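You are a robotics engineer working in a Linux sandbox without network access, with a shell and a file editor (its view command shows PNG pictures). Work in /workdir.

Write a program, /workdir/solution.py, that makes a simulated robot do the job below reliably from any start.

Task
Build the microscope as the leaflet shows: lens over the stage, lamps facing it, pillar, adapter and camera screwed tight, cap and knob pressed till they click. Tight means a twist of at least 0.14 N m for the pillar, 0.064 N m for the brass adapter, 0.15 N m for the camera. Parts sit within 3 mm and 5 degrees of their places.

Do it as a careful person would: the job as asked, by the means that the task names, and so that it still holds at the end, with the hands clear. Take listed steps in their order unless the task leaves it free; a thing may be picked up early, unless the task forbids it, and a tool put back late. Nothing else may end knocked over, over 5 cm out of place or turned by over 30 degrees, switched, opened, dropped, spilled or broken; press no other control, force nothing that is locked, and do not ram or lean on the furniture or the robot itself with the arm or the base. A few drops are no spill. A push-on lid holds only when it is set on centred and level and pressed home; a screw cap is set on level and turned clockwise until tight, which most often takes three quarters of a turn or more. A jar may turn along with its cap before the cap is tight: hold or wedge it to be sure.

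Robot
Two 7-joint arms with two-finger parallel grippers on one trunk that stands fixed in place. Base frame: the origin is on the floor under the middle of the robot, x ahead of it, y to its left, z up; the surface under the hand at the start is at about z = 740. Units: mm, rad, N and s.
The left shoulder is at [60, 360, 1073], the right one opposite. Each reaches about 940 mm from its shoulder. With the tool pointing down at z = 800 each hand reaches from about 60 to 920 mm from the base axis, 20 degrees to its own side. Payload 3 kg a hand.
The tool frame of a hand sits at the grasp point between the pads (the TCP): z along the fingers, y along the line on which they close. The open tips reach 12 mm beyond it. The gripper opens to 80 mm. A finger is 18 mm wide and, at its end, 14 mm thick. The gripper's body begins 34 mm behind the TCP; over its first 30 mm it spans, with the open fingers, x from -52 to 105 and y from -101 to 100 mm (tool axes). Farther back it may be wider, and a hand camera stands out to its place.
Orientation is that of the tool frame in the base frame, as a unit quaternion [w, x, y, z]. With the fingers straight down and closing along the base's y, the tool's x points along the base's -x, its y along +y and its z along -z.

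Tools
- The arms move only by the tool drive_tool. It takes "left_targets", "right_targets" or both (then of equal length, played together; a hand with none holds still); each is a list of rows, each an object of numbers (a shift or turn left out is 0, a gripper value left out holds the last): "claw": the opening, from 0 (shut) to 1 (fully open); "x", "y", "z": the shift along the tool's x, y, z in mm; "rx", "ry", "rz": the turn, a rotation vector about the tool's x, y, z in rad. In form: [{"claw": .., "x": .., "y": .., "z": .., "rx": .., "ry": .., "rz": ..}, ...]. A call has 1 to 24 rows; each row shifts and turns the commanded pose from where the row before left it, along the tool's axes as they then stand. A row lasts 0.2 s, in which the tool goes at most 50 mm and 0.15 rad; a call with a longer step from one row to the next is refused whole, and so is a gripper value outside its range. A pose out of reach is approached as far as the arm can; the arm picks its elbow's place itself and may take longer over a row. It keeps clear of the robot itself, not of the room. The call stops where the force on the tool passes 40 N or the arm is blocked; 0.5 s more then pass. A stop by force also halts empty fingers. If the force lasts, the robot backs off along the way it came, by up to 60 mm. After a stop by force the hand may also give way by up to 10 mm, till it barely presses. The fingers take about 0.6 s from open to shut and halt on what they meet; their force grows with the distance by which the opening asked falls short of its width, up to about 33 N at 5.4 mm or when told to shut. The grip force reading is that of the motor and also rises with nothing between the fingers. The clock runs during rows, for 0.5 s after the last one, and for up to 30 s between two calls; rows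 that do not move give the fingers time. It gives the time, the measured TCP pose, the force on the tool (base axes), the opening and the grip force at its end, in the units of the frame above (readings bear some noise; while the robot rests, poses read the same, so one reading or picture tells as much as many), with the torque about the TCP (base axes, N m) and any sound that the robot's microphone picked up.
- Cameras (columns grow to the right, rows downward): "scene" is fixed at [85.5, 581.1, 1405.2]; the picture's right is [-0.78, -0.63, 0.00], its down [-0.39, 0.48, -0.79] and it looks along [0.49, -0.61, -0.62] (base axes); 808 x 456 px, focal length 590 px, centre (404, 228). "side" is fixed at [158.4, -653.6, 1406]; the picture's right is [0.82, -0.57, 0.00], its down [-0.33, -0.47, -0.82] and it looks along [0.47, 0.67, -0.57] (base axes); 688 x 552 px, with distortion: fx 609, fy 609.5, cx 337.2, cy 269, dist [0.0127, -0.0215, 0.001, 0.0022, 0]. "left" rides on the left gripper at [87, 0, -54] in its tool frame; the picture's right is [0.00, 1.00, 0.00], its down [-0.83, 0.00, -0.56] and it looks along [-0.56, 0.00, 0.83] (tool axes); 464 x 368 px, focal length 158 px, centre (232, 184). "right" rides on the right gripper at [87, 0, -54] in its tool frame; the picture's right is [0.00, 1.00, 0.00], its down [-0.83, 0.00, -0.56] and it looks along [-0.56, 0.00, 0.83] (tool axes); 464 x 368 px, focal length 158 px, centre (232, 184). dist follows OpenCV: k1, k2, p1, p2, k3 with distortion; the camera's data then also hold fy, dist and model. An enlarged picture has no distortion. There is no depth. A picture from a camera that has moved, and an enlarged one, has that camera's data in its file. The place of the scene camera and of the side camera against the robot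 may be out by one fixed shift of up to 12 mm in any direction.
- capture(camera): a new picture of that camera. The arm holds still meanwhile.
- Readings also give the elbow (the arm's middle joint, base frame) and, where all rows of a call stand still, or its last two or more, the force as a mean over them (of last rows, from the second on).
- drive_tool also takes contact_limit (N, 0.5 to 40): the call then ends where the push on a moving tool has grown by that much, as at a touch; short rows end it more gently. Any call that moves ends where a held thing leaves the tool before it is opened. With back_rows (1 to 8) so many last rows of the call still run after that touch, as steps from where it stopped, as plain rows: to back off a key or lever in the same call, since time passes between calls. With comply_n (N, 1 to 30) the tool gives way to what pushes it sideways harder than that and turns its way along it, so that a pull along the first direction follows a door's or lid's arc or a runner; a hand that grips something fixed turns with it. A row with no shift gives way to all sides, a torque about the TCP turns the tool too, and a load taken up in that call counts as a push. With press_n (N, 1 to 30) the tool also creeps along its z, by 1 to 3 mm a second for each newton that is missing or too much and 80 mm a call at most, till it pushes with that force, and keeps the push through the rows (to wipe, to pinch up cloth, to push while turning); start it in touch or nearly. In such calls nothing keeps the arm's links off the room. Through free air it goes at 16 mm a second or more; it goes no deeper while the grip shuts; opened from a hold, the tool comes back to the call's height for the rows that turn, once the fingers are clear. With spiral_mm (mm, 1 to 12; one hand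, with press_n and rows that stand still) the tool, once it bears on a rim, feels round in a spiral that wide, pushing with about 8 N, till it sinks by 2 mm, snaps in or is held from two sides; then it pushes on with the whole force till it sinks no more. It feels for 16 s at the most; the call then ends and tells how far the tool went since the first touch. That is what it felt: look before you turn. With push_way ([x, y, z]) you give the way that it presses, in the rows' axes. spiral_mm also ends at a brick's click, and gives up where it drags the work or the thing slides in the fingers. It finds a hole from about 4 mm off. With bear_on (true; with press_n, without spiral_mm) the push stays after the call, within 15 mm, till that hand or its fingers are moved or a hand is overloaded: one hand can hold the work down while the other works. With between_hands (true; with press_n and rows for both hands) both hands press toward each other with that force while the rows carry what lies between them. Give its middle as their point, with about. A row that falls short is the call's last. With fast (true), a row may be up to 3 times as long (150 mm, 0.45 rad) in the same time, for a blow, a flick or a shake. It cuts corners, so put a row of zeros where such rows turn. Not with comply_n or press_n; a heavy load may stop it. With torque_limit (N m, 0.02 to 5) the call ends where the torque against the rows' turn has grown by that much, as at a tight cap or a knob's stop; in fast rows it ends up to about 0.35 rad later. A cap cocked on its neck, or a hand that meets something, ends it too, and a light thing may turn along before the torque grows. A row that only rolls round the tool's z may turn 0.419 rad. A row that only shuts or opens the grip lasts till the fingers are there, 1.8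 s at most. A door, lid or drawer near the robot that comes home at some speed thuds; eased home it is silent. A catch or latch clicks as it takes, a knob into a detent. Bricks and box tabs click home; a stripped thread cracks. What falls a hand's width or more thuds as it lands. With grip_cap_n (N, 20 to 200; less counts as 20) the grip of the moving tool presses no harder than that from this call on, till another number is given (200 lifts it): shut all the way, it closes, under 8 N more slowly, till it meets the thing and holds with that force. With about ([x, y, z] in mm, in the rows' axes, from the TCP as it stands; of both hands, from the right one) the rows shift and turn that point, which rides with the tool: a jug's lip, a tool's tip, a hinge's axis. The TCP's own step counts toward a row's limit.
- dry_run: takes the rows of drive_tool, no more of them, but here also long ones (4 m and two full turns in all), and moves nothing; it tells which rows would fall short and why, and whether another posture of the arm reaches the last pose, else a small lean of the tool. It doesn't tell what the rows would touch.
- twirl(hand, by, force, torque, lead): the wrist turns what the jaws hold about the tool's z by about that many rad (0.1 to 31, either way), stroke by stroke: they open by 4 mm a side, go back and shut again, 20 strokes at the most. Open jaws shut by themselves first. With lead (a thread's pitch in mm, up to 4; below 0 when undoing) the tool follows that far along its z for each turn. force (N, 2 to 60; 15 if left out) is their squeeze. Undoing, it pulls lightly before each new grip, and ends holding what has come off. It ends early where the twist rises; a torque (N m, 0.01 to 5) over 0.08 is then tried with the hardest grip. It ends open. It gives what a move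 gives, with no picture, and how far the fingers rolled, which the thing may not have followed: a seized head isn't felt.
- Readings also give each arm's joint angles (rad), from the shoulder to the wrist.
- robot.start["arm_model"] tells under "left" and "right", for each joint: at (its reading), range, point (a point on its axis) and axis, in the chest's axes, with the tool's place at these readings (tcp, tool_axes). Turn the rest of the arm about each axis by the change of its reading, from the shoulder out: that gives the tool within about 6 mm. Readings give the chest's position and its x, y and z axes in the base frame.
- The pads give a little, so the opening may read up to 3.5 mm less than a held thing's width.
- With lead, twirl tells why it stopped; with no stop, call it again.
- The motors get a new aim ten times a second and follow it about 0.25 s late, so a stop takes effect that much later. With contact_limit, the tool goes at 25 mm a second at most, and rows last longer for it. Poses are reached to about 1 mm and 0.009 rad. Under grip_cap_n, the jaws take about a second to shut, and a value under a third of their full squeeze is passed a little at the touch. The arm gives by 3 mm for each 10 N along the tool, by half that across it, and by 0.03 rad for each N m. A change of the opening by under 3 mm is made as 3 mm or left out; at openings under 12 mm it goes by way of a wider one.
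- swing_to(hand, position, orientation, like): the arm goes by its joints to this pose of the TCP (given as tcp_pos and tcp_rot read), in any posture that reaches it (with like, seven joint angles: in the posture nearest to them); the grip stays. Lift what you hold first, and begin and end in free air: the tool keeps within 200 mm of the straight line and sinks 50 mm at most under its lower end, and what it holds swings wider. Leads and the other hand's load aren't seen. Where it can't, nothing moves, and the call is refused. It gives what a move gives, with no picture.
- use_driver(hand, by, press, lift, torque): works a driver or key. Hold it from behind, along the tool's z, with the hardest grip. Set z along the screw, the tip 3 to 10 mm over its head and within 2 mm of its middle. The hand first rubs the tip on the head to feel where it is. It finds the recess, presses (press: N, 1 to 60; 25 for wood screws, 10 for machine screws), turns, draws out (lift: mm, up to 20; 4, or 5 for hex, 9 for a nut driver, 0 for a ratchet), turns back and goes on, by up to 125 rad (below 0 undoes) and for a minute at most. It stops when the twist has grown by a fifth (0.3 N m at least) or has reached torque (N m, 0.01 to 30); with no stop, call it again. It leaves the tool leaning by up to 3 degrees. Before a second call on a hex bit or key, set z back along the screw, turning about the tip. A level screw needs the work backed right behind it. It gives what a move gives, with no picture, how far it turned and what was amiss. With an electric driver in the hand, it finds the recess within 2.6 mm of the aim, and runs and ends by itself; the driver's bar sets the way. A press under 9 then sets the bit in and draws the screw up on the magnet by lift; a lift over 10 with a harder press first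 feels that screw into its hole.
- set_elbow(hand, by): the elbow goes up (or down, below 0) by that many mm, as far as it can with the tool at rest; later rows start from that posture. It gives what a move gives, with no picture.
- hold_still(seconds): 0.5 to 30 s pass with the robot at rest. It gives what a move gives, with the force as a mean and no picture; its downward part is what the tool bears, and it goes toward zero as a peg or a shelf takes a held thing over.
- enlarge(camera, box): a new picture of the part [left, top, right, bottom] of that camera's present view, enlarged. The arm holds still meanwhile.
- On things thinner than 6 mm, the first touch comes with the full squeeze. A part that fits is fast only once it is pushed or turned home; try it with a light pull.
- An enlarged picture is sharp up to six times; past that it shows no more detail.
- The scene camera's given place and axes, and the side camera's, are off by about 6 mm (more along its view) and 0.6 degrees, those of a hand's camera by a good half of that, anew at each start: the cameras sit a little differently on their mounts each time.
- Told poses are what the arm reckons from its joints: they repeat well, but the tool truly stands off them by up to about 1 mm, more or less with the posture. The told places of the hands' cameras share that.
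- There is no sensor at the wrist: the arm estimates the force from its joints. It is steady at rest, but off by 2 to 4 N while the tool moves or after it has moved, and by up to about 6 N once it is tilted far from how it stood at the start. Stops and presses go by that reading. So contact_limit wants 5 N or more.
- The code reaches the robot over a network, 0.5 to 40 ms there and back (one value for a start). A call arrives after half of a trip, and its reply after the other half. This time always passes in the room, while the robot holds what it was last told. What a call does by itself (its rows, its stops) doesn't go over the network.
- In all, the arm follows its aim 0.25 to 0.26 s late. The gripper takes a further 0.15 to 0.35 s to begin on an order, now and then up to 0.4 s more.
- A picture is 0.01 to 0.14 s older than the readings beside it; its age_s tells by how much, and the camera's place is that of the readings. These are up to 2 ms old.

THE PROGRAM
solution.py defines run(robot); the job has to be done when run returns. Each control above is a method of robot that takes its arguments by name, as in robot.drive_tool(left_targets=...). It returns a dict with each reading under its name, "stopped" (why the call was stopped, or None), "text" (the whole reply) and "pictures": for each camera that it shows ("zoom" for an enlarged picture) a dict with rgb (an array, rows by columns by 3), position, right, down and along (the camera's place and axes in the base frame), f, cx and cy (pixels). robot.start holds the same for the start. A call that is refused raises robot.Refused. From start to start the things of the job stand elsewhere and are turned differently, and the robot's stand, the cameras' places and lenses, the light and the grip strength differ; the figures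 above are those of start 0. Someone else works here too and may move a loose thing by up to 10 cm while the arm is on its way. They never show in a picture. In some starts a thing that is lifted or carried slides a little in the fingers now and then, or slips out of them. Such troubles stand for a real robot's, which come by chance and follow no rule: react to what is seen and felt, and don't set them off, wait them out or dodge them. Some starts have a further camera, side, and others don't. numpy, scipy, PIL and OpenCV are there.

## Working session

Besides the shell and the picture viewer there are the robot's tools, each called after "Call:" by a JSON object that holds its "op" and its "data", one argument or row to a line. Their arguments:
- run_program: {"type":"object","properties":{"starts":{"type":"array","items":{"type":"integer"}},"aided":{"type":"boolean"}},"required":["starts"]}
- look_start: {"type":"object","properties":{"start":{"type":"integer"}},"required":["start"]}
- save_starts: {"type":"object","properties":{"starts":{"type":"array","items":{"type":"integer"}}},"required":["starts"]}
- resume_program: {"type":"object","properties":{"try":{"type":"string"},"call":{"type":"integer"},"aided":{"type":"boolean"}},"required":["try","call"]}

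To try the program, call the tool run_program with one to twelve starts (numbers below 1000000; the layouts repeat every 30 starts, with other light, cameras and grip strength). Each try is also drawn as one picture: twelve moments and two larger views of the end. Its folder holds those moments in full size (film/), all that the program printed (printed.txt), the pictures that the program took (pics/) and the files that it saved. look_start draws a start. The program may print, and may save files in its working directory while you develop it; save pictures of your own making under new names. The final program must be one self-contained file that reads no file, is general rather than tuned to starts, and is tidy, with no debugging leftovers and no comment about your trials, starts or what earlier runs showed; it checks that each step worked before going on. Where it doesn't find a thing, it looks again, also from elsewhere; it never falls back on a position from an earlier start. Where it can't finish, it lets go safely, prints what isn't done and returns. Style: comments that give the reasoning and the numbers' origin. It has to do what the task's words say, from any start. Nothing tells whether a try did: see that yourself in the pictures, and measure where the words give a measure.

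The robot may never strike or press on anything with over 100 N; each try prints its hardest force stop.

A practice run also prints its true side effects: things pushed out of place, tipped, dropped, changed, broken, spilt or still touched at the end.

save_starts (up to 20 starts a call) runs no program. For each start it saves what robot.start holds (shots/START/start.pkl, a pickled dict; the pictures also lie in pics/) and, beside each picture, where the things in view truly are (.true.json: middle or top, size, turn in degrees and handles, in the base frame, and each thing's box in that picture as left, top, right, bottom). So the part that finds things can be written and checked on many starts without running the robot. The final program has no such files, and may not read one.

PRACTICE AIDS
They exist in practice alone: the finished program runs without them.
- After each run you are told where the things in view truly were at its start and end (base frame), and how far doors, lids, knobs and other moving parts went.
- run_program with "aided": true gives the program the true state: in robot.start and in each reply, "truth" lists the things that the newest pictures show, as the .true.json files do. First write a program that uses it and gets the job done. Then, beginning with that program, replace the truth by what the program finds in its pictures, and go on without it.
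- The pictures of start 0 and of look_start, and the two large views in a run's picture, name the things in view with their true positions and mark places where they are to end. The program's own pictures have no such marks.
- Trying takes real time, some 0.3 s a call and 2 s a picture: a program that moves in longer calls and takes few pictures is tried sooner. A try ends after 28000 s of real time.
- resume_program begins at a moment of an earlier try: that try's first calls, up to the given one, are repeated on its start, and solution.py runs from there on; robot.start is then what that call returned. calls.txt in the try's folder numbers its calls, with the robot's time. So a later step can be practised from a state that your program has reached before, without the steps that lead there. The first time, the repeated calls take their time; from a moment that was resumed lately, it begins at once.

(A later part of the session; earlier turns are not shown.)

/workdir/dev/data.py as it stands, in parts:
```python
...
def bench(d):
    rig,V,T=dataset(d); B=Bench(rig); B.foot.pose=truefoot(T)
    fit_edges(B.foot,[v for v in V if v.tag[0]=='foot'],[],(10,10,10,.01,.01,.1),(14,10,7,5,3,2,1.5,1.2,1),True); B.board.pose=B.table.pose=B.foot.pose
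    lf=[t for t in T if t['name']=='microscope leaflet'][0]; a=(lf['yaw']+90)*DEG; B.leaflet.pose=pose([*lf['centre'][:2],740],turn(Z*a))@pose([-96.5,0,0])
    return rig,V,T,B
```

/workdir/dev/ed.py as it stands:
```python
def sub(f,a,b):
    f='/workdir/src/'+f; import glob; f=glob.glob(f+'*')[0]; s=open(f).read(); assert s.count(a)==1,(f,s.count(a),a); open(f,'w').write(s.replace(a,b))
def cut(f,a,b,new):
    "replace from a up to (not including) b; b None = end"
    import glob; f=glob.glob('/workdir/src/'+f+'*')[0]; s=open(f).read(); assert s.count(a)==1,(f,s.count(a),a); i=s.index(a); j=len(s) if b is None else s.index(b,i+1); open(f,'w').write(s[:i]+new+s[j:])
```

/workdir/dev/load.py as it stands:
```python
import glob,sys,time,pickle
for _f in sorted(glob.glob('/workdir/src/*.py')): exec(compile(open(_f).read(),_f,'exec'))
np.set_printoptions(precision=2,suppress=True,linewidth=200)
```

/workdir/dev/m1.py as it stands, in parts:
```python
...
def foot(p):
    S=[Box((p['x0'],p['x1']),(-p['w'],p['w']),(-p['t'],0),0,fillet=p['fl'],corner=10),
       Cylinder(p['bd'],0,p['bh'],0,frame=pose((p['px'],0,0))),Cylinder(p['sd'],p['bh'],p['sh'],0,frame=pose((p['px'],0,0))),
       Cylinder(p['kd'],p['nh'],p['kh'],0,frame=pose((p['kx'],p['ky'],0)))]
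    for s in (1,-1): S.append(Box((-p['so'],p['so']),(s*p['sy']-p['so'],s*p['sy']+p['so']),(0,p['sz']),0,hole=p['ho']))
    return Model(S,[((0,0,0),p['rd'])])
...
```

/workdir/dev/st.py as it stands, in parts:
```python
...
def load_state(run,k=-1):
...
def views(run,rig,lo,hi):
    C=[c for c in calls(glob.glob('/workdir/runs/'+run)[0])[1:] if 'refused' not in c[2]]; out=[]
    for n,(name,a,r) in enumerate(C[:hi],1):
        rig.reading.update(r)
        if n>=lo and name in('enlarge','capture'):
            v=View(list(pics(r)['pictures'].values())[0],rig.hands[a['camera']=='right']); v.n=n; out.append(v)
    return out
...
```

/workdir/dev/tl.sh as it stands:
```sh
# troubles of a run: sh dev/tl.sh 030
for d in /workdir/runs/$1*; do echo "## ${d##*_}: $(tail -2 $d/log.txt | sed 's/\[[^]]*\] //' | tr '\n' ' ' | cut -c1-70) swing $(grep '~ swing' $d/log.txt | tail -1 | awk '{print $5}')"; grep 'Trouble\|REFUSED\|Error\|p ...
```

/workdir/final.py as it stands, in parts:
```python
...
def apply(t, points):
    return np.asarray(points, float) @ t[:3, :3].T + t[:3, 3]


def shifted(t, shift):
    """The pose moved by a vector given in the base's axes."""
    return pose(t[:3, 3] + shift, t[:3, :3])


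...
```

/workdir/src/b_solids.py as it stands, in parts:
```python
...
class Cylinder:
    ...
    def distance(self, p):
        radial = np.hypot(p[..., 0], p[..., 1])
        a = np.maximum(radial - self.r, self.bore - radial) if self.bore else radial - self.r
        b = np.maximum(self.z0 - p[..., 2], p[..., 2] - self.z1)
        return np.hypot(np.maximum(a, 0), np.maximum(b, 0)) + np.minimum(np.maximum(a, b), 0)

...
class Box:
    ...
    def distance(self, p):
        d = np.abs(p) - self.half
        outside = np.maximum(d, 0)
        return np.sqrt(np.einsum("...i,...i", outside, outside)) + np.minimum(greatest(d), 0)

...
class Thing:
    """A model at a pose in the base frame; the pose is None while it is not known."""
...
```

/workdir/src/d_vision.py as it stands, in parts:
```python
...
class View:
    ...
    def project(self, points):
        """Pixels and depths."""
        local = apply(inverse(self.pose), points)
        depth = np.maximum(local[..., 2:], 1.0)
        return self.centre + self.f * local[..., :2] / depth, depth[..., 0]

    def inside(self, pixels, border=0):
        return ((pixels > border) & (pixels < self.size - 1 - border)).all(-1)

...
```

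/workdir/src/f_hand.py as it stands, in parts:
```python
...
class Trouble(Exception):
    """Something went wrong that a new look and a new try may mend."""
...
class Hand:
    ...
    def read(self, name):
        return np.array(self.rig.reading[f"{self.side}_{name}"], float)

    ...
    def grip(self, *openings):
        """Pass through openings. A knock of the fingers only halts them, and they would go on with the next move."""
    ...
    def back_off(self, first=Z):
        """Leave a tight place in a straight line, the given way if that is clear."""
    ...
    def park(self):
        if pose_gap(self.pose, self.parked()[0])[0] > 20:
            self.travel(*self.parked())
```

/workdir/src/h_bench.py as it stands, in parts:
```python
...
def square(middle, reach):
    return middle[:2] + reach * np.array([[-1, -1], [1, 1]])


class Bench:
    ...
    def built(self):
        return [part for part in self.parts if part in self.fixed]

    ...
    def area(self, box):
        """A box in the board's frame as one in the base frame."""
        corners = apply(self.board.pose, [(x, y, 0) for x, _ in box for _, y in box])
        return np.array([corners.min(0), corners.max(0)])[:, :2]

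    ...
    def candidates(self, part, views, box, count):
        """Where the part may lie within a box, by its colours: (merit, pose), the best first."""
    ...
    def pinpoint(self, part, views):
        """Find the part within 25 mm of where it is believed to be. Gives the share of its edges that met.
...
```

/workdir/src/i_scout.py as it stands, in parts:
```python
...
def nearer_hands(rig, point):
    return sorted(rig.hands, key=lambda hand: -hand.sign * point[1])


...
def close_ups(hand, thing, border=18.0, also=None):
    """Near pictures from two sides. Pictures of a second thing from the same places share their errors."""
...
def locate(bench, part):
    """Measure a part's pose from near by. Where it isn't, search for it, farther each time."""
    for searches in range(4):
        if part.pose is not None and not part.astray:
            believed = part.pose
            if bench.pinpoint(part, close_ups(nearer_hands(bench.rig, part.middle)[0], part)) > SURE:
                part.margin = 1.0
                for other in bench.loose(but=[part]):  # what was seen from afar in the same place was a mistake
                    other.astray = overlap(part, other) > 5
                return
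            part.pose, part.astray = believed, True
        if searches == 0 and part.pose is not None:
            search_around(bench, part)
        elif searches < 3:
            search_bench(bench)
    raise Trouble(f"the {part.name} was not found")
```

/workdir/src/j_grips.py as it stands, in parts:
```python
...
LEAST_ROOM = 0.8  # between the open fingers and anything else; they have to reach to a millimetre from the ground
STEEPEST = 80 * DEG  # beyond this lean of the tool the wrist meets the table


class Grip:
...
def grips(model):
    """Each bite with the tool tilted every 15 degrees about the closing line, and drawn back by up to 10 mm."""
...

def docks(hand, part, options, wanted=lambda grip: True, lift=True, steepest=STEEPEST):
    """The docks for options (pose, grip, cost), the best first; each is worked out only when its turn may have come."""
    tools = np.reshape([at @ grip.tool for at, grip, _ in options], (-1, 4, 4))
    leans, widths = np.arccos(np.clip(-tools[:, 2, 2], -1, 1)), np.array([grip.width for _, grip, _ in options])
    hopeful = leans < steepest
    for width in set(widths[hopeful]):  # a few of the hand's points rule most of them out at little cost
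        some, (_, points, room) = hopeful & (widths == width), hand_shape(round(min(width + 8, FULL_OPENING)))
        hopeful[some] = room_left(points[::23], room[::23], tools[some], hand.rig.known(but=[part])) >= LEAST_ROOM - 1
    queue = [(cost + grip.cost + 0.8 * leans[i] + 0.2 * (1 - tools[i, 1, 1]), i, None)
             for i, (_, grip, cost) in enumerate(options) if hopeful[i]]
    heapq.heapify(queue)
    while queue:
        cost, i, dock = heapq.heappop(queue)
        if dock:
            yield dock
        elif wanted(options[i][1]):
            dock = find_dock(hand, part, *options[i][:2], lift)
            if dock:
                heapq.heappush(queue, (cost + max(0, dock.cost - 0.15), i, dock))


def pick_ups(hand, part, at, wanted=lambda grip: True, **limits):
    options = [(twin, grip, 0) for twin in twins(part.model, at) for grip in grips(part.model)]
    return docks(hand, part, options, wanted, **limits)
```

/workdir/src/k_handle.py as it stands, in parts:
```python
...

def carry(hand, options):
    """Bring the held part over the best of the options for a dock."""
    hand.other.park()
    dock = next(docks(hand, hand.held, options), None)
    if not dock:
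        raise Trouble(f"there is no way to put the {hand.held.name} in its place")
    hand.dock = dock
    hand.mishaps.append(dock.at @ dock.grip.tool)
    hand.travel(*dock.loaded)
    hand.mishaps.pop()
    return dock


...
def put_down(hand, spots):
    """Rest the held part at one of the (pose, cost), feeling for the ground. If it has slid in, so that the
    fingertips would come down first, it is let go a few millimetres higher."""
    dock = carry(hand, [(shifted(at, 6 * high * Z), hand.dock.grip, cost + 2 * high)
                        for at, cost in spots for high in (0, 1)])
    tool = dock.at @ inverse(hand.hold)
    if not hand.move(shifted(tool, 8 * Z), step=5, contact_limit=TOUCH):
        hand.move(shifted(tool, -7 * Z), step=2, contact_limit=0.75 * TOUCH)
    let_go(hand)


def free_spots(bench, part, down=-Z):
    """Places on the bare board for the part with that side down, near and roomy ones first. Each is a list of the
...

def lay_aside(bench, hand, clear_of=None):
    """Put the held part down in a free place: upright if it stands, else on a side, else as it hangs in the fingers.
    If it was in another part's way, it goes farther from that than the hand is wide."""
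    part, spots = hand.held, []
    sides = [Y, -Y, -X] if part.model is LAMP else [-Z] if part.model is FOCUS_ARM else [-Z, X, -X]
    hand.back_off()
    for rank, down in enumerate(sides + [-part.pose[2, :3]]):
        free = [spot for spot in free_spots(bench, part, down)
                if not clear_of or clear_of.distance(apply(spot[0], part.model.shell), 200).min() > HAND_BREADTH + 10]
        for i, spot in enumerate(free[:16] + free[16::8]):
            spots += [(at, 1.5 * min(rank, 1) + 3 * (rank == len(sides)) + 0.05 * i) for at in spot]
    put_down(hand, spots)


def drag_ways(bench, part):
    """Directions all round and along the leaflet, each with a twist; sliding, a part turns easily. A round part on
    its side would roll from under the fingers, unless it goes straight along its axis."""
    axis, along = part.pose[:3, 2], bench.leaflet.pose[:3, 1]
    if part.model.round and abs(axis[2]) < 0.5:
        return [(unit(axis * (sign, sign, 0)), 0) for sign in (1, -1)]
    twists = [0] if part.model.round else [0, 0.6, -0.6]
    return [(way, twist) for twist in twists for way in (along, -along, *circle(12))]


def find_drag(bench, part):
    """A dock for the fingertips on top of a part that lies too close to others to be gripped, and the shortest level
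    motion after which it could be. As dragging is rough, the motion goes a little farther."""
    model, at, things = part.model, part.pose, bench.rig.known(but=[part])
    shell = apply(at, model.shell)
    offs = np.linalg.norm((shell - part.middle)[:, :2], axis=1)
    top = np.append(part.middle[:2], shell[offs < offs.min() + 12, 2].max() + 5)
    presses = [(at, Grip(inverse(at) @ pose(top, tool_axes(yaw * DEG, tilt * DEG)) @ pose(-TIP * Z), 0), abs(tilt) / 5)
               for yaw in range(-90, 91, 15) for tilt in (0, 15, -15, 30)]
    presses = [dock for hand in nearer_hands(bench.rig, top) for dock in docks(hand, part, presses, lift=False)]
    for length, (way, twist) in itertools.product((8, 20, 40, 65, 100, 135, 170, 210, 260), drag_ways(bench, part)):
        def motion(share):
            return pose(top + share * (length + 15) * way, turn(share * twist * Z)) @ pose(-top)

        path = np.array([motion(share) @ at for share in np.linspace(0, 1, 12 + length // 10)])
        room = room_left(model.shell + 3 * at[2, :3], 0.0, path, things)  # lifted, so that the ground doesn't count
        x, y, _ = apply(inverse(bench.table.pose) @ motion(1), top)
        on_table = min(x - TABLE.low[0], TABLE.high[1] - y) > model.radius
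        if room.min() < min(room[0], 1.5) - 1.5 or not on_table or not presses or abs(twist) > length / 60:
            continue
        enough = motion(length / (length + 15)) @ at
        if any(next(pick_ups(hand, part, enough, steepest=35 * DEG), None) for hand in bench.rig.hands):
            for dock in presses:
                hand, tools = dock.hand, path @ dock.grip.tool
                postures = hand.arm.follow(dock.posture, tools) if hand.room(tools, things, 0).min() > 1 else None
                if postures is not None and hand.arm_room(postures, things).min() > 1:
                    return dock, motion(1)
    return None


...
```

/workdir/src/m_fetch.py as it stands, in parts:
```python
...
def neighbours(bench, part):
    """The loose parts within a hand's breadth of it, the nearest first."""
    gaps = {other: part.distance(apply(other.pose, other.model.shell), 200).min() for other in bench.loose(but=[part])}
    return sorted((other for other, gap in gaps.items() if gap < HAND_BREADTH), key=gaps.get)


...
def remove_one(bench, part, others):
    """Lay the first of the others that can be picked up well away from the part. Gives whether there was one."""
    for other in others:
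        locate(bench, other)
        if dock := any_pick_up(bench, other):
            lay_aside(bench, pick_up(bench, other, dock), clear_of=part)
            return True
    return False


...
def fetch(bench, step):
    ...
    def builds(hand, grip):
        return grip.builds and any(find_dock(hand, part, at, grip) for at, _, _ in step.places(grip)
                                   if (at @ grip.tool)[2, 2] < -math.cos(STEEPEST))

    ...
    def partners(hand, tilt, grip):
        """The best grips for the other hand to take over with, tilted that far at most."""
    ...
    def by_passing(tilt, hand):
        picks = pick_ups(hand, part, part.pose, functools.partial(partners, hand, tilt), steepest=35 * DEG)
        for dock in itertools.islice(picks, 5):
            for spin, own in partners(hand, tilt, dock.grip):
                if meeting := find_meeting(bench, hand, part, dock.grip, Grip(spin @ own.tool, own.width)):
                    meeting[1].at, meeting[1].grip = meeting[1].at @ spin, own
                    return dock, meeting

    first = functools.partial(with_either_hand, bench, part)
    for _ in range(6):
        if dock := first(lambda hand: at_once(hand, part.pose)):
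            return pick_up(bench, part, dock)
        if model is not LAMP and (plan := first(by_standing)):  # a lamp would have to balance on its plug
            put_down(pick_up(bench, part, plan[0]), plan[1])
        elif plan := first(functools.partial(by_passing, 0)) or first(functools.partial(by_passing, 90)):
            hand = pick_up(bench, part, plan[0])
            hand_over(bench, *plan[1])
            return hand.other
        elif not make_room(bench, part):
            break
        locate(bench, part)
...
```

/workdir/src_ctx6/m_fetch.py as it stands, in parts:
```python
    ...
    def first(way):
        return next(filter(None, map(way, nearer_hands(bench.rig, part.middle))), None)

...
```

```bash
cd /workdir; cp -r src src_047; sh dev/tl.sh 047 100 6 | grep -v 'not over the stage' | head -70; grep -v '~' runs/047_start240/log.txt | cut -c1-140 | sed -n 8,90p
```

```text
## start240: Not done: lamp, knob, pillar, sleeve, focus arm, cap, lens, adapter, c swing 
[274] the fingers closed on something other than the lamp.
[373] there is no way to put the lamp in its place.
[514] the lamp was not found.
[887] the lamp was not found.
[1055] the lamp was not found.
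[1223] the lamp was not found.
## start244: The microscope is built. end cpu184  swing 0.0
[145] drag lamp [ 478.3 -131.7 757.1] t90 r tilt0 z31 lean0 yaw-30 o14 c0.0
[154] ! r [ 478.9 -133.1 778.5] F [ 0. -1. -2.] w0.0 LIMIT
[154] the right hand ran into something.
[173] drag lamp [ 478.8 -132.2 757. ] t89 r tilt0 z31 lean0 yaw-60 o14 c0.1
[680] the focus arm is not where it was.
## start247: The microscope is built. end cpu162  swing -0.4
## start248: The microscope is built. end cpu141  swing -0.5
[925] ! l [526.5 134.6 888.4] F [0. 0. 2.] w33.6 LIMIT
[1221] ! l [531.2 133.4 936. ] F [-0. 0. 2.] w44.1 LIMIT
[1230] ! l [531.8 135.3 935.5] F [ 0. 2. -2.] w44.1 LIMIT
[1240] ! l [528. 138. 937.] F [-3. -1. 5.] w43.8 LIMIT
## start258: The microscope is built. end cpu170  swing -1.2
[152] the lamp slipped out of the right hand.
[416] there is no room to turn the pillar.
[638] there is no way to put the focus arm in its place.
[1334] ! r [480. -12.5 932.4] F [-0. -0. 1.] w43.9 LIMIT
## start261: The microscope is built. end cpu173  swing 0.5
## start262: The microscope is built. end cpu192  swing -0.1
## start264: The microscope is built. end cpu158  swing -0.0
[296] REFUSED swing_to it found no way there; nothing moved
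[1392] ! l [630.8 -63.6 931.9] F [ 0. -0. 2.] w43.8 LIMIT
## start267: The microscope is built. end cpu140  swing -0.7
[348] there is no room to turn the pillar.
## start268: The microscope is built. end cpu215  swing 1.1
[225] drag lamp [715. -24.3 749. ] t90 r tilt0 z31 lean0 yaw-15 o14 c0.0
[250] drag lamp [733.5 19. 741.8] t89 l tilt0 z31 lean0 yaw0 o14 c1.0
[1101] ! r [531.5 84.9 888. ] F [-0. -0. 5.] w33.1 LIMIT
[1334] ! l [531.1 85. 932.5] F [ 0. -2. 0.] w43.9 LIMIT
## start269: The microscope is built. end cpu162  swing -1.4
[646] REFUSED swing_to it found no way there; nothing moved
[877] ! r [582.4 41. 889.7] F [1. 0. 0.] w36.0 LIMIT
[952] ! r [581.3 38.8 890.8] F [ 0. -0. 0.] w33.6 LIMIT
[1386] the lamp is not in its place.
## start298: The microscope is built. end cpu197  swing -0.3
[337] drag lamp [714.6 -24.5 749.2] t90 r tilt0 z30 lean0 yaw-15 o14 c0.0
[361] drag lamp [722.6 11.5 749.1] t90 l tilt0 z30 lean0 yaw-15 o14 c0.0
[380] drag lamp [730.7 48.8 749.1] t90 l tilt0 z30 lean0 yaw0 o14 c0.4
[1297] ! l [531. 85.6 933.1] F [1. 0. 2.] w44.5 LIMIT
[136 t182] ===== lamp cpu49
[147 t200] locate lamp [749.5 -29.9 756.1] t96 -> 
[147 t200] make_room lamp [749.5 -29.9 756.1] t96
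[153 t210] locate lens [ 727.  -148.8  783.5] t0 -> 
[153 t210] take lens [ 727.  -148.8  783.5] t0 r tilt0 z68 lean0 yaw-6 o14 c0.0
[164 t225] lay_aside r
[164 t225] put_down r
[167 t230]    ! r [ 621.6 -180.7  815.3] F [-0.  0.  0.] w49.4 stopped in row 7 (right hand): the force on the tool changed by as muc 
[178 t244] locate lamp [749.7 -29.9 754.4] t96 -> 
[178 t244] make_room lamp [749.7 -29.9 754.4] t96
[178 t244] take lamp [749.7 -29.9 754.4] t96 r tilt-75 z30 lean8 yaw-28 o14 c0.2
[190 t265] lay_aside r
[190 t265] put_down r
[195 t275]    ! r [593.5 125.9 765. ] F [0. 0. 2.] w60.2 stopped in row 6 (right hand): the force on the tool changed by as muc 
[211 t299] locate lamp [588.7 124.9 757.1] t90 -> 
[211 t299] make_room lamp [588.7 124.9 757.1] t90
[211 t299] take lamp [588.7 124.9 757.1] t90 l tilt-90 z30 lean1 yaw1 o14 c0.0
[223 t322] lay_aside l
[223 t322] put_down l
[226 t329]    ! l [594.8 125.7 762.3] F [-1. -1.  0.] w60.2 stopped in row 7 (left hand): the force on the tool changed by as much 
[238 t344] locate lamp [586.9 125.1 756.8] t90 -> 
[238 t344] make_room lamp [586.9 125.1 756.8] t90
[238 t344] take lamp [586.9 125.1 756.8] t90 l tilt-90 z30 lean1 yaw-0 o14 c0.0
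[250 t364] lay_aside l
[250 t364] put_down l
[253 t370]    ! l [594.2 127.1 762.2] F [-0.  0.  2.] w60.2 stopped in row 7 (left hand): the force on the tool changed by as much 
[265 t386] locate lamp [586.1 126.5 757. ] t90 -> 
[265 t386] make_room lamp [586.1 126.5 757. ] t90
[265 t386] take lamp [586.1 126.5 757. ] t90 l tilt-90 z30 lean1 yaw0 o14 c0.0
[274 t404] Trouble: the fingers closed on something other than the lamp.
[274 t404] ===== lamp cpu74
[274 t404] survey l
[289 t425] search_around lamp [586.2 126.1 757. ] t90
[305 t449] locate lamp [645.  102.4 757.2] t90 -> 
[305 t449] make_room lamp [645.  102.4 757.2] t90
[311 t460] locate pillar [692.6 114.6 836.6] t0 -> 
[311 t460] take pillar [692.6 114.6 836.6] t0 l tilt0 z156 lean0 yaw-7 o14 c0.0
[323 t476] lay_aside l
[323 t476] put_down l
[327 t483]    ! l [460.6  53.1 904. ] F [-1.  0. -1.] w24.5 stopped in row 7 (left hand): the force on the tool changed by as much 
[339 t498] locate lamp [645.1 102.4 756.8] t89 -> 
[341 t505] take lamp [645.1 102.4 756.8] t89 r tilt105 z21 lean16 yaw-262 o14 c0.0
[354 t523] hand_over r tilt105 z21 lean58 yaw90 o14 c0.4 l tilt0 z55 lean58 yaw-212 o14 c0.2
[358 t529] take lamp [589.9 -15.7 894.3] t58 l tilt0 z55 lean58 yaw-212 o14 c0.2
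[373 t553] insert l lamp [589.6 -16.1 894.2] t58
[373 t553] Trouble: there is no way to put the lamp in its place.
[373 t553] lay_aside l
[373 t553] put_down l
[373 t553] lay_aside l
[373 t553] put_down l
[373 t553] lay_aside l
[373 t553] put_down l
[374 t560]    ! l [590.2   3.4 803.3] F [-0.  0.  1.] w17.7 stopped in row 24 (left hand): the force on the tool changed by as muc 
[379 t568] ===== lamp cpu92
[379 t568] survey l
[397 t594] search_around lamp [591.2 -16.2 786.6] t58
[406 t609] search_bench
[460 t671] search_bench
[514 t764] Trouble: the lamp was not found.
[514 t764] ===== lamp cpu162
[514 t764] survey l
[523 t806] search_bench
[574 t858] search_bench
[628 t949] search_bench
[689 t1075] locate lamp [ 716.4 -376.8  769.6] t0 -> 
[689 t1075] take lamp [ 716.4 -376.8  769.6] t0 r tilt-30 z54 lean30 yaw-69 o14 c0.0
[700 t1090] insert r lamp [ 715.9 -376.2  813.1] t0
[711 t1102] lower r lamp [579.   37.1 796. ] t0 0.00 -> 1.00
[725 t1117] The lamp is 0.2 mm aside, -0.4 mm above and 0.2 degrees off its seat.
[725 t1117] ===== lamp cpu269
[725 t1117] search_bench
[779 t1178] search_bench
[833 t1264] search_bench
[887 t1346] Trouble: the lamp was not found.
[887 t1346] ===== lamp cpu346
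[887 t1346] survey r
[893 t1378] search_bench
[947 t1440] search_bench
[1001 t1521] search_bench
[1055 t1606] Trouble: the lamp was not found.
[1055 t1606] ===== lamp cpu426
[1055 t1606] survey r
[1061 t1641] search_bench
```

```bash
cd /workdir; awk '$1>="[21" ' /dev/null; grep -n 'drag' -A9 runs/047_start268/log.txt | cut -c1-150 | sed -n 1,26p; grep -n 'drag' -A6 runs/047_start244/log.txt | cut -c1-150 | head -20; python3 dev/cl.py 047_start244 150 156 | cut -c1-200;  python3 dev/cl.py 047_start298 342 348 | cut -c1-200; grep -n -B6 -A12 'lamp is not in its' runs/047_start269/log.txt | cut -c1-150
```

```text
27:[225 t307] drag lamp [715.  -24.3 749. ] t90 r tilt0 z31 lean0 yaw-15 o14 c0.0
28-[230 t324]    ~ glance lamp [ 0.1 -0.  -0. ] [-0.1  0.1  0.1] 0.76
29-[233 t328]    ! r [715.3 -23.9 769.9] F [-0. -1.  1.] w0.0 stopped in row 5 (right hand): the force on the tool changed by as muc 
30-[250 t355] locate lamp [733.5  19.  741.8] t89 -> 
31-[250 t355] make_room lamp [733.5  19.  741.8] t89
32:[250 t355] drag lamp [733.5  19.  741.8] t89 l tilt0 z31 lean0 yaw0 o14 c1.0
33-[255 t369]    ~ glance lamp [ 0.  -0.3 -0. ] [-0.1  0.   0.2] 0.79
34-[258 t374]    ! l [733.5  18.8 769.7] F [-0. -2.  3.] w0.0 stopped in row 5 (left hand): the force on the tool changed by as much 
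35-[269 t387] locate lamp [717.2  30.  748.9] t90 -> 
36-[269 t387] make_room lamp [717.2  30.  748.9] t90
37-[269 t387] take lamp [717.2  30.  748.9] t90 l tilt-75 z30 lean16 yaw-16 o14 c0.5
38-[274 t400]    ~ glance lamp [-0.1 -0.1 -0.1] [ 0. -0. -0.] 0.78
39-[281 t408]    ~ check_hold lamp [-0.6 -0.6  0.5] [-0.   0.  -0.1] 0.80
40-[281 t408] lay_aside l
41-[281 t408] put_down l
17:[145 t190] drag lamp [ 478.3 -131.7  757.1] t90 r tilt0 z31 lean0 yaw-30 o14 c0.0
18-[149 t212]    ~ glance lamp [ 0.2  0.  -0.2] [ 0.1 -0.  -0. ] 0.74
19-[152 t216]    ! r [ 478.7 -131.8  778.2] F [-1. -1. -2.] w0.0 stopped in row 5 (right hand): the force on the tool changed by as muc 
20-[154 t218]    ! r [ 478.9 -133.1  778.5] F [ 0. -1. -2.] w0.0 stopped in row 3 (right hand): the force on the tool passed its limit  
21-[154 t218] Trouble: the right hand ran into something.
22-[154 t218] ===== lamp cpu61
23-[154 t218] survey l
--
27:[173 t245] drag lamp [ 478.8 -132.2  757. ] t89 r tilt0 z31 lean0 yaw-60 o14 c0.1
28-[177 t266]    ~ glance lamp [ 0.  -0.2 -0.1] [ 0.1 -0.1  0.2] 0.77
29-[180 t270]    ! r [ 478.6 -132.6  778.5] F [ 1. -0. -1.] w0.0 stopped in row 5 (right hand): the force on the tool changed by as muc 
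30-[190 t282] locate lamp [ 483.9 -146.5  757.2] t90 -> 
31-[190 t282] make_room lamp [ 483.9 -146.5  757.2] t90
32-[190 t282] take lamp [ 483.9 -146.5  757.2] t90 r tilt90 z30 lean3 yaw17 o14 c0.6
33-[194 t288]    ~ glance lamp [ 0.2 -0.1 -0.1] [-0. -0. -0.] 0.74
150 drive r 1 x-0.15 y0.07 z0.15 | [ 478.1 -132.2  815.2] yaw60 ax [ 0.1 -0.1] F [ 1. -2. -2.] T0.01 w0.0  
151 drive r 1 z32 conta=8.0 | [ 478.7 -132.3  782.6] yaw60 ax [ 0.1 -0.1] F [ 0. -1. -3.] T0.28 w0.0  
152 drive r 5 z10 conta=6.0 | [ 478.7 -131.8  778.2] yaw60 ax [0.1 0.2] F [-1. -1. -2.] T0.12 w0.0 row  the force on the tool changed b
153 drive r 1 z3.2 | [ 478.7 -131.7  778.2] yaw60 ax [0.1 0.2] F [-2. -2.  5.] T0.09 w0.0  
154 drive r 8 x-14.99 y-17.45 conta=24.0 | [ 478.9 -133.1  778.5] yaw60 ax [0.1 0.2] F [ 0. -1. -2.] T0.16 w0.0 row  the force on the tool passed it
155 drive r 2 y0.12 z-32 | [ 478.5 -133.1  809.9] yaw60 ax [0.1 0.2] F [ 0. -0. -2.] T-0.13 w0.0  
156 swing r 0  | [ 497.  -407.8 1050.2] yaw79 ax [ 0.  -3.6] F [-1. -1. -2.] T0.16 w0.0  
343 drive r 1 x-0.09 | [714.3 -24.3 807.1] yaw75 ax [ 0.1 -0.1] F [-1.  2. -2.] T-0.04 w0.0  
344 drive r 1 z32 conta=8.0 | [714.  -24.4 775.2] yaw75 ax [ 0.1 -0.1] F [-2.  2. -1.] T0.13 w0.0  
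345 drive r 5 z10 conta=6.0 | [714.5 -24.4 770.2] yaw75 ax [ 0.1 -0.1] F [-1.  3. -1.] T0.05 w0.0 row  the force on the tool changed b
346 drive r 1 z3.2 | [714.5 -24.3 770.1] yaw75 ax [ 0.1 -0.1] F [-4.  1.  5.] T0.06 w0.0  
347 drive r 19 x-1.07 y54.22 rz-0.6 conta=24.0 | [714.3  29.8 770. ] yaw109 ax [ 0.1 -0.1] F [-4. -8. 11.] T-0.15 w0.0  
348 drive r 2 x-0.07 y-0.1 z-44 | [714.4  30.4 810.2] yaw109 ax [-0.   0.1] F [ 1.  0. -1.] T-0.12 w0.0  
252-[1369 t1895]    ~ swing -1.4 mm
253-[1377 t1904]    ~ refit adapter [-0.1  0.   0.2] [-0. -0. -0.] 0.86
254-[1377 t1904] The camera is 0.7 mm aside, -0.5 mm above and 2.4 degrees off its seat.
255-[1377 t1904] ===== lamp cpu144
256-[1386 t1914]    ~ refit foot [-0.   0.5 -0. ] [0. 0. 0.] 0.85
257-[1386 t1914] The lamp is 0.9 mm aside, 0.3 mm above and 4.8 degrees off its seat.
258:[1386 t1914] Trouble: the lamp is not in its place.
259-[1386 t1914] ===== lamp cpu146
260-[1386 t1914] survey l
261-[1393 t1927]    ~ refit foot [ 0.2 -0.2 -0. ] [ 0.  0. -0.] 0.83
262-[1402 t1939]    ~ refit foot [-0.  -0.4  0. ] [-0.  0. -0.] 0.83
263-[1402 t1939]    ~ swing -1.5 mm
264-[1409 t1951] locate lamp [584.   86.4 796.5] t0 -> 
265-[1417 t1962]    ~ refit foot [-0.   0.4 -0. ] [0. 0. 0.] 0.83
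266-[1417 t1962] The lamp is 0.2 mm aside, 0.3 mm above and 0.5 degrees off its seat.
267-[1417 t1962] ===== lamp cpu157
268-[1429 t1980]    ~ refit foot [ 0.1  0.5 -0.1] [ 0.  -0.  -0.1] 0.80
269-[1429 t1980] The lamp is 0.2 mm aside, -0.0 mm above and 1.1 degrees off its seat.
270-[1429 t1980] ===== camera cpu158
```

```bash
cd /workdir; cat > dev/t28c.py <<'E'
exec(open('/workdir/dev/st.py').read())
from PIL import Image
rig,B,steps=load_state('047_start268',226)
vs=views('047_start268',rig,226,285)
rig,B,steps=load_state('047_start298',340)
vs+=views('047_start298',rig,350,400)
print([v.n for v in vs])
ims=[Image.fromarray((255*(v.rgb/255.)**0.7).astype('u1')).resize((300,238)) for v in vs][:20]
W=Image.new('RGB',(300*5,238*4))
from PIL import ImageDraw
for i,m in enumerate(ims):
    ImageDraw.Draw(m).text((4,4),str(vs[i].n),fill=(255,0,0)); W.paste(m,(300*(i%5),238*(i//5)))
W.save('/workdir/pics/t28.png')
E
OMP_NUM_THREADS=1 python3 dev/t28c.py
```

```text
[230, 246, 250, 255, 265, 269, 274, 281, 357, 361, 366, 376, 380, 385, 395, 399]
```

View /workdir/pics/t28.png

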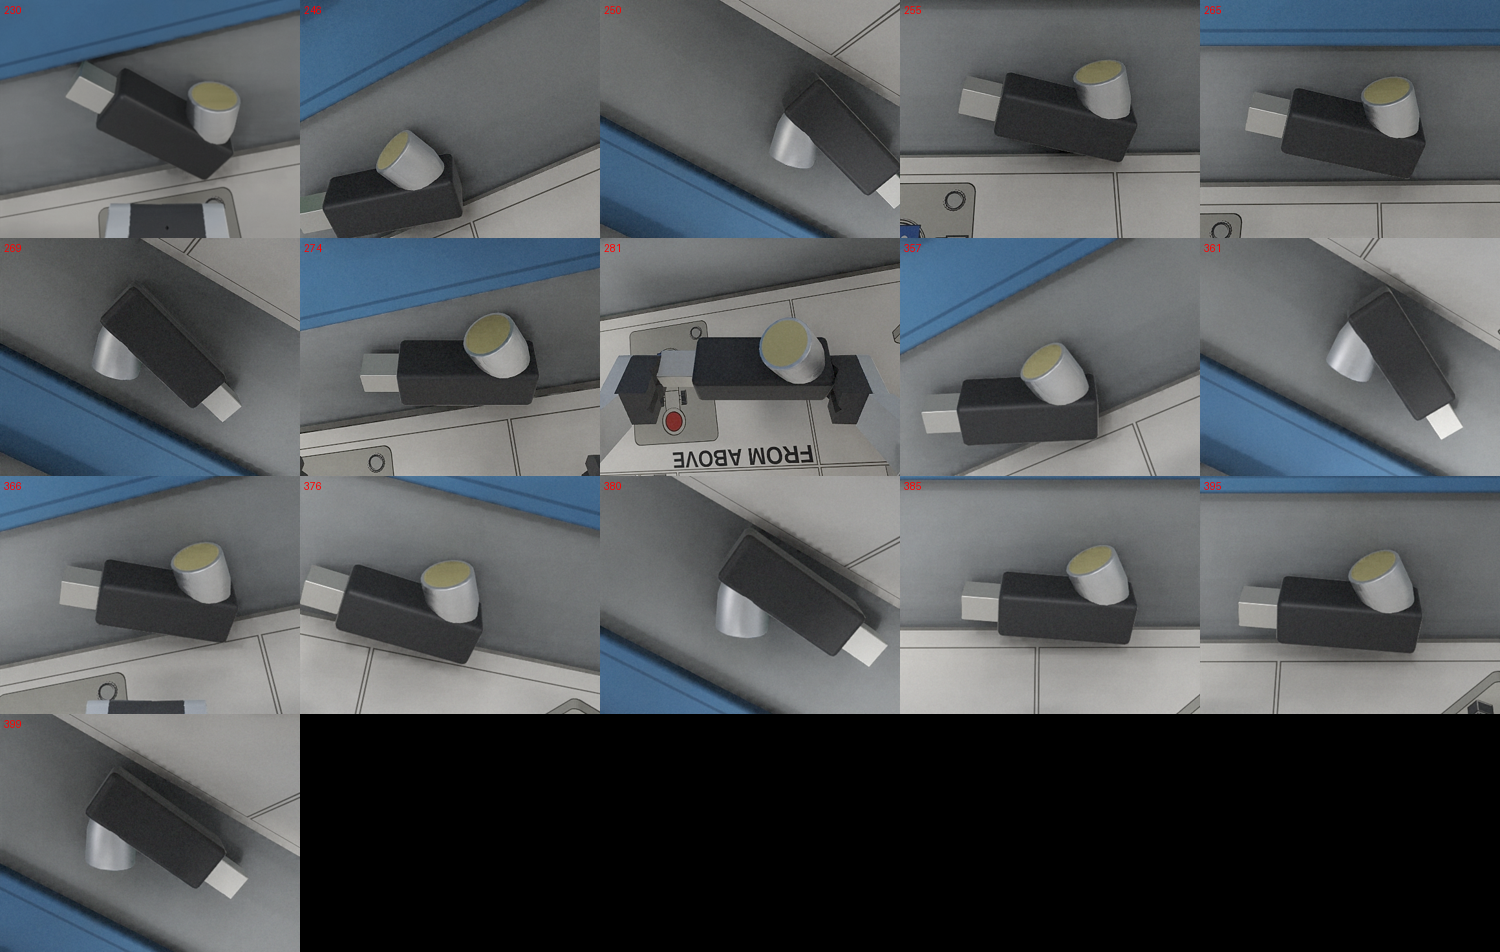

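```bash
cd /workdir; cat > /tmp/e.py <<'E'
exec(open('/workdir/dev/ed.py').read())
sub('k_','''def carry(hand, options):
    """Bring the held part over the best of the options for a dock."""
    hand.other.park()
    dock = next(docks(hand, hand.held, options), None)
    if not dock:
        raise Trouble(f"there is no way to put the {hand.held.name} in its place")
    hand.dock = dock
''','''def carry(hand, options, preferred=lambda dock: True):
    """Bring the held part over the best of the options for a dock, a preferred one if it is among the first."""
    hand.other.park()
    found, again = itertools.tee(docks(hand, hand.held, options))
    dock = next(filter(preferred, itertools.islice(found, 60)), None) or next(again, None)
    if not dock:
        raise Trouble(f"there is no way to put the {hand.held.name} in its place")
    hand.dock = dock
''')
sub('k_','''    """Rest the held part at one of the (pose, cost), feeling for the ground. If it has slid in, so that the
    fingertips would come down first, it is let go a few millimetres higher."""
    dock = carry(hand, [(shifted(at, 6 * high * Z), hand.dock.grip, cost + 2 * high)
                        for at, cost in spots for high in (0, 1)])
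''','''    """Rest the held part at one of the (pose, cost), if it can be so that it is easy to take up again, and feel for
    the ground. If it has slid in, so that the fingertips would come down first, it is let go a little higher."""
    def handy(dock):
        return any(next(pick_ups(either, part, dock.at, lambda grip: not grip.lengthwise, steepest=STEEP), None)
                   for either in (hand, hand.other))

    part = hand.held
    dock = carry(hand, [(shifted(at, 6 * high * Z), hand.dock.grip, cost + 2 * high)
                        for at, cost in spots for high in (0, 1)], handy)
''')
sub('j_','''STEEPEST = 80 * DEG  # beyond this lean of the tool the wrist meets the table
''','''STEEPEST = 80 * DEG  # beyond this lean of the tool the wrist meets the table
STEEP = 35 * DEG     # up to this lean a pick-up is easy
''')
sub('k_','steepest=35 * DEG','steepest=STEEP')
sub('m_','steepest=35 * DEG','steepest=STEEP')
cut('k_','def lay_aside','def drag_ways','''def lay_aside(bench, hand, clear_of=()):
    """Put the held part down in a free place: upright if it stands, else on a side, else as it hangs from fingers
    that point down. It goes a hand's breadth from the things whose way it is in; the tall pillar also from the foot."""
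    part, spots = hand.held, []
    sides = [Y, -Y, -X] if part.model is LAMP else [-Z] if part.model is FOCUS_ARM else [-Z, X, -X]
    clear_of = [*clear_of, bench.foot] if part.model is PILLAR else clear_of
    hand.back_off()
    for rank, down in enumerate(sides + [hand.hold[2, :3]]):
        free = [spot for spot in free_spots(bench, part, down)
                if all(gap_between(thing, part.model, spot[0]) > HAND_BREADTH + 10 for thing in clear_of)]
        for i, spot in enumerate(free[:16] + free[16::8]):
            spots += [(at, 1.5 * min(rank, 1) + 3 * (rank == len(sides)) + 0.05 * i) for at in spot]
    put_down(hand, spots)


''')
sub('k_','''def lay_aside(''','''def gap_between(thing, model, at):
    return thing.distance(apply(at, model.shell), 2 * HAND_BREADTH).min()


def lay_aside(''')
sub('m_','part.distance(apply(other.pose, other.model.shell), 200).min()','gap_between(part, other.model, other.pose)')
sub('m_','clear_of=part)','clear_of=[part])')
sub('m_','''    first = functools.partial(with_either_hand, bench, part)
    for _ in range(6):
        if dock :=''','''    first, seat = functools.partial(with_either_hand, bench, part), Thing("seat", model, step.seat)
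    for _ in range(6):
        builds.cache_clear()  # things have moved since the last round
        partners.cache_clear()
        if not first(lambda hand: any(builds(hand, grip) for grip in grips(model))):
            if not remove_one(bench, seat, neighbours(bench, seat)):
                break
        elif dock :=''')
sub('m_','''        if model is not LAMP and (plan''','''        elif model is not LAMP and (plan''')
sub('i_','''    """Measure a part's pose from near by. Where it isn't, search for it, farther each time."""
''','''    """Measure a part's pose from near by. Where it isn't, search for it, farther each time."""
    def measure():
        return bench.pinpoint(part, close_ups(nearer_hands(bench.rig, part.middle)[0], part)) > SURE

''')
sub('i_','''            believed = part.pose
            if bench.pinpoint(part, close_ups(nearer_hands(bench.rig, part.middle)[0], part)) > SURE:
''','''            believed, middle = part.pose, part.middle
            # Found far from where the pictures were aimed, it is partly outside them and is measured again.
            if measure() and (np.linalg.norm(part.middle - middle) < 15 or measure()):
''')
E
python3 /tmp/e.py; cat > dev/t240.py <<'E'
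exec(open('/workdir/dev/st.py').read())
from PIL import Image
rig,B,steps=load_state('047_start240',725)
lamp=steps[2].part; print(lamp.astray,[ (p.name) for p in B.built()])
vs=views('047_start240',rig,726,779); print(len(vs))
import time
t=time.time()
for m,at in B.candidates(lamp,vs,B.area(PART_AREA),8): print(round(m,2),apply(at,LAMP.middle).round())
print('near')
for m,at in B.candidates(lamp,vs,square(np.array([582,-17,779.]),30),4): print(round(m,2),apply(at,LAMP.middle).round(),at[:3,2].round(2))
sel=[v for v in vs if v.inside(v.project(np.array([582,-17,779.]))[0],20)]
W=Image.new('RGB',(464*4,368))
for i,v in enumerate(sel[:4]): W.paste(Image.fromarray(v.rgb.astype('u1')).resize((464,368)),(464*i,0))
W.resize((1500,298)).save('/workdir/pics/t28.png')
E
OMP_NUM_THREADS=1 python3 dev/t240.py
```

```text
False ['disc', 'lamp']
16
0.1 [603. 301. 764.]
0.08 [596. 288. 760.]
0.07 [604. 289. 779.]
0.07 [604. 282. 778.]
0.06 [610. 293. 778.]
0.06 [613. 278. 780.]
0.06 [616. 290. 780.]
0.05 [611. 276. 779.]
near
-0.02 [595. -16. 778.] [-0.42  0.91  0.04]
-0.04 [579. -41. 775.] [0.91 0.42 0.04]
-0.05 [598. -11. 773.] [-0.23 -0.97 -0.05]
-0.08 [576. -33. 775.] [-0.97  0.14  0.17]
```

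View /workdir/pics/t28.png

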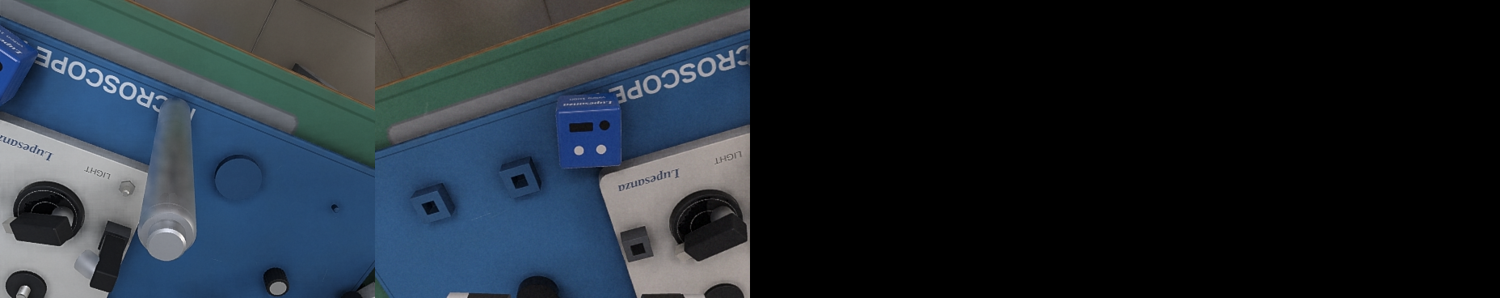

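```bash
cd /workdir; cat dev/plan.py; (OMP_NUM_THREADS=1 timeout 560 python3 dev/plan.py b 30 31 32 33 34 37 38 39 41 > /tmp/p1.txt 2>&1 &  OMP_NUM_THREADS=1 timeout 560 python3 dev/plan.py b 44 46 47 52 54 56 57 59 65 > /tmp/p2.txt 2>&1; wait); cat /tmp/p1.txt /tmp/p2.txt | cut -c1-420
```

```text
"""offline: plan every fetch for the collected starts.  python3 dev/plan.py b|v 31 34 ..."""
exec(open('/workdir/dev/st.py').read())
exec(open('/workdir/dev/data.py').read().split('\n',2)[2])
import os
def world(d):
    f='/workdir/dev/worlds/%s.pkl'%d[-2:]
    if not os.path.exists(f):
        rig,V,T,B=bench(d)
        if os.path.exists('/tmp/world_%s.pkl'%d[-2:]):
            for p,a in zip(B.parts,pickle.load(open('/tmp/world_%s.pkl'%d[-2:],'rb'))): p.pose=a
        else:
            vs=[v for v in V if v.tag[0] in('leaflet','survey')]; B.assign(B.parts,vs,B.area(PART_AREA))
            for p in B.parts:
                c=[v for v in V if v.tag[0]==TN.get(p.name,p.name) and np.linalg.norm(p.middle-v.tag[1])<35]; old=p.pose
                if c and B.pinpoint(p,c)<SURE: p.pose=old
        with open(d+'/calls.pkl','rb') as h: start=pickle.load(h)[2]
        pickle.dump((start,[t.pose for t in B.fixed[:4]+B.parts]),open(f,'wb'))
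    return load_world(d[-2:])
def load_world(n):
    start,P=pickle.load(open('/workdir/dev/worlds/%s.pkl'%n,'rb')); rig=Rig(Fake(start)); B=Bench(rig)
    for t,a in zip(B.fixed[:4]+B.parts,P): t.pose=a
    for p in B.parts: p.margin=3.0
    return rig,B
def plan_all(rig,B,name,brief=True,only=None):
    global pick_up,put_down,locate,hand_over,drag
    out=[]
    def pick_up(b,p,k): out.append('take '+desc(k)); cur[0]=p; out[-1]=p.name[:4]+' '+out[-1]; p.pose=k.at; k.hand.dock=k; k.hand.held=p; return k.hand
    def put_down(h,spots):
        k=next(docks(h,cur[0],[(at,h.dock.grip,c) for at,c in spots]))
        out.append('DOWN '+desc(k)+' at %s t%.0f'%((inverse(B.board.pose)@k.at)[:2,3].round(),np.degrees(angle_between(k.at[:3,2],Z)))); cur[0].pose=k.at; h.held=None
    def locate(b,p): pass
    def drag(b,p,k,sh): out.append('DRAG %s %s'%(desc(k),sh.round())); p.pose=shifted(p.pose,sh)
    def hand_over(b,g,t): out.append('PASS '+desc(g)+' > '+desc(t)+' at %s'%g.at[:3,3].round()); t.hand.dock=t
    Hand.park=Hand.back_off=lambda s:None; cur=[0]
    for st in leaflet_steps(B):
        out.clear(); t0=time.time()
        if st.part.model is PILLAR: clear_behind_foot(B)
        cur[0]=p=st.part
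        if p.pose is None: print(name,p.name,'UNSEEN'); p.pose=st.seat; continue
        t=np.degrees(angle_between(p.pose[:3,2],Z)); where=(inverse(B.board.pose)@p.pose@pose(p.model.middle))[:3,3].round()
        try:
            if only and p.name not in only: raise KeyError
            h=fetch(B,st); k=next(docks(h,p,st.places(h.dock.grip))); out.append('put '+desc(k)+' h%.0f'%(inverse(st.seat)@k.at)[2,3])
            p.pose=st.seat_near(k.at)
        except Trouble as e: out.append('FAIL '+str(e)); p.pose=st.seat
        except KeyError: p.pose=st.seat; out.append('skip')
        if p.model.round: p.pose=st.seat
        if p.model is FOCUS_ARM: p.pose=st.seat@pose(rotation=turn(-1.9*DEG*Y))
        for h in rig.hands: h.held=None
        p.margin=1.0; B.fixed.append(p)
        if out[-1]!='skip' and (not brief or len(out)>4-(out[1:2]or[''])[0].startswith('xx') or 'DRAG' in out[0] or (p.model is PILLAR and len(out)>2) or 'FAIL' in out[-1] or time.time()-t0>15): print(name,p.name[:6],where,'t%.0f %.1fs'%(t,time.time()-t0),' | '.join(out),flush=True)
def main():
    os.makedirs('/workdir/dev/worlds',exist_ok=True)
    for n in sys.argv[2:]:
        ds=[d for d in DS if d[-2:]==n]
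        plan_all(*(world(ds[0]) if ds else load_world(n)),n,sys.argv[1]=='b')
def topview(B,centre,span=130,px=420,extra=()):
    g=np.linspace(-span,span,px); P=np.stack(np.meshgrid(-g,-g,indexing='ij'),-1).reshape(-1,2)+centre[:2]
    O=np.column_stack([P,np.full(len(P),1200.)]); ray=np.tile([0,0,-500.],(len(P),1)); H=np.full(len(P),700.); C=np.zeros((len(P),3))
    pal=np.array([(60,60,60),(230,230,230),(230,40,40),(220,180,40),(40,80,240),(70,130,200),(60,140,100),(150,150,130)])
    for t in B.scenery()+list(extra):
        b=inverse(t.pose); e=t.model.entries(apply(b,O),ray@t.pose[:3,:3]); h=1200-500*e.min(0); m=h>H
        H[m]=h[m]; C[m]=pal[np.array([s.colour for s in t.model.solids])[e.argmin(0)[m]]]
    H=H.reshape(px,px); im=(C.reshape(px,px,3)*np.clip(0.7+(H[...,None]-748)/60,0.4,1.1)).clip(0,255).astype('u1')
    im[np.abs(cv2.Laplacian(H,-1))>2]=0
    return im
def from_run(run,k=0):
    rig,B,steps=load_state(run,k); d=glob.glob('/workdir/runs/'+run)[0]
    with open(d+'/calls.pkl','rb') as h: start=pickle.load(h)[2]
    return start,[t.pose for t in B.fixed[:4]+B.parts]
if __name__=='__main__' and len(sys.argv)>2: main()
Traceback (most recent call last):
  File "/workdir/dev/plan.py", line 71, in <module>
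    if __name__=='__main__' and len(sys.argv)>2: main()
                                                 ~~~~^^
  File "/workdir/dev/plan.py", line 56, in main
    plan_all(*(world(ds[0]) if ds else load_world(n)),n,sys.argv[1]=='b')
    ~~~~~~~~^^^^^^^^^^^^^^^^^^^^^^^^^^^^^^^^^^^^^^^^^^^^^^^^^^^^^^^^^^^^^
  File "/workdir/dev/plan.py", line 43, in plan_all
    h=fetch(B,st); k=next(docks(h,p,st.places(h.dock.grip))); out.append('put '+desc(k)+' h%.0f'%(inverse(st.seat)@k.at)[2,3])
  File "/workdir/src/m_fetch.py", line 133, in fetch
    elif not make_room(bench, part):
             ~~~~~~~~~^^^^^^^^^^^^^
  File "/workdir/src/m_fetch.py", line 51, in make_room
    lay_aside(bench, pick_up(bench, part, dock))
    ~~~~~~~~~^^^^^^^^^^^^^^^^^^^^^^^^^^^^^^^^^^^
  File "/workdir/src/k_handle.py", line 189, in lay_aside
    for rank, down in enumerate(sides + [hand.hold[2, :3]]):
                                         ~~~~~~~~~^^^^^^^
TypeError: 'NoneType' object is not subscriptable
Traceback (most recent call last):
  File "/workdir/dev/plan.py", line 71, in <module>
    if __name__=='__main__' and len(sys.argv)>2: main()
                                                 ~~~~^^
  File "/workdir/dev/plan.py", line 56, in main
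    plan_all(*(world(ds[0]) if ds else load_world(n)),n,sys.argv[1]=='b')
    ~~~~~~~~^^^^^^^^^^^^^^^^^^^^^^^^^^^^^^^^^^^^^^^^^^^^^^^^^^^^^^^^^^^^^
  File "/workdir/dev/plan.py", line 43, in plan_all
    h=fetch(B,st); k=next(docks(h,p,st.places(h.dock.grip))); out.append('put '+desc(k)+' h%.0f'%(inverse(st.seat)@k.at)[2,3])
  File "/workdir/src/m_fetch.py", line 133, in fetch
    elif not make_room(bench, part):
             ~~~~~~~~~^^^^^^^^^^^^^
  File "/workdir/src/m_fetch.py", line 51, in make_room
    lay_aside(bench, pick_up(bench, part, dock))
    ~~~~~~~~~^^^^^^^^^^^^^^^^^^^^^^^^^^^^^^^^^^^
  File "/workdir/src/k_handle.py", line 189, in lay_aside
    for rank, down in enumerate(sides + [hand.hold[2, :3]]):
                                         ~~~~~~~~~^^^^^^^
TypeError: 'NoneType' object is not subscriptable
```

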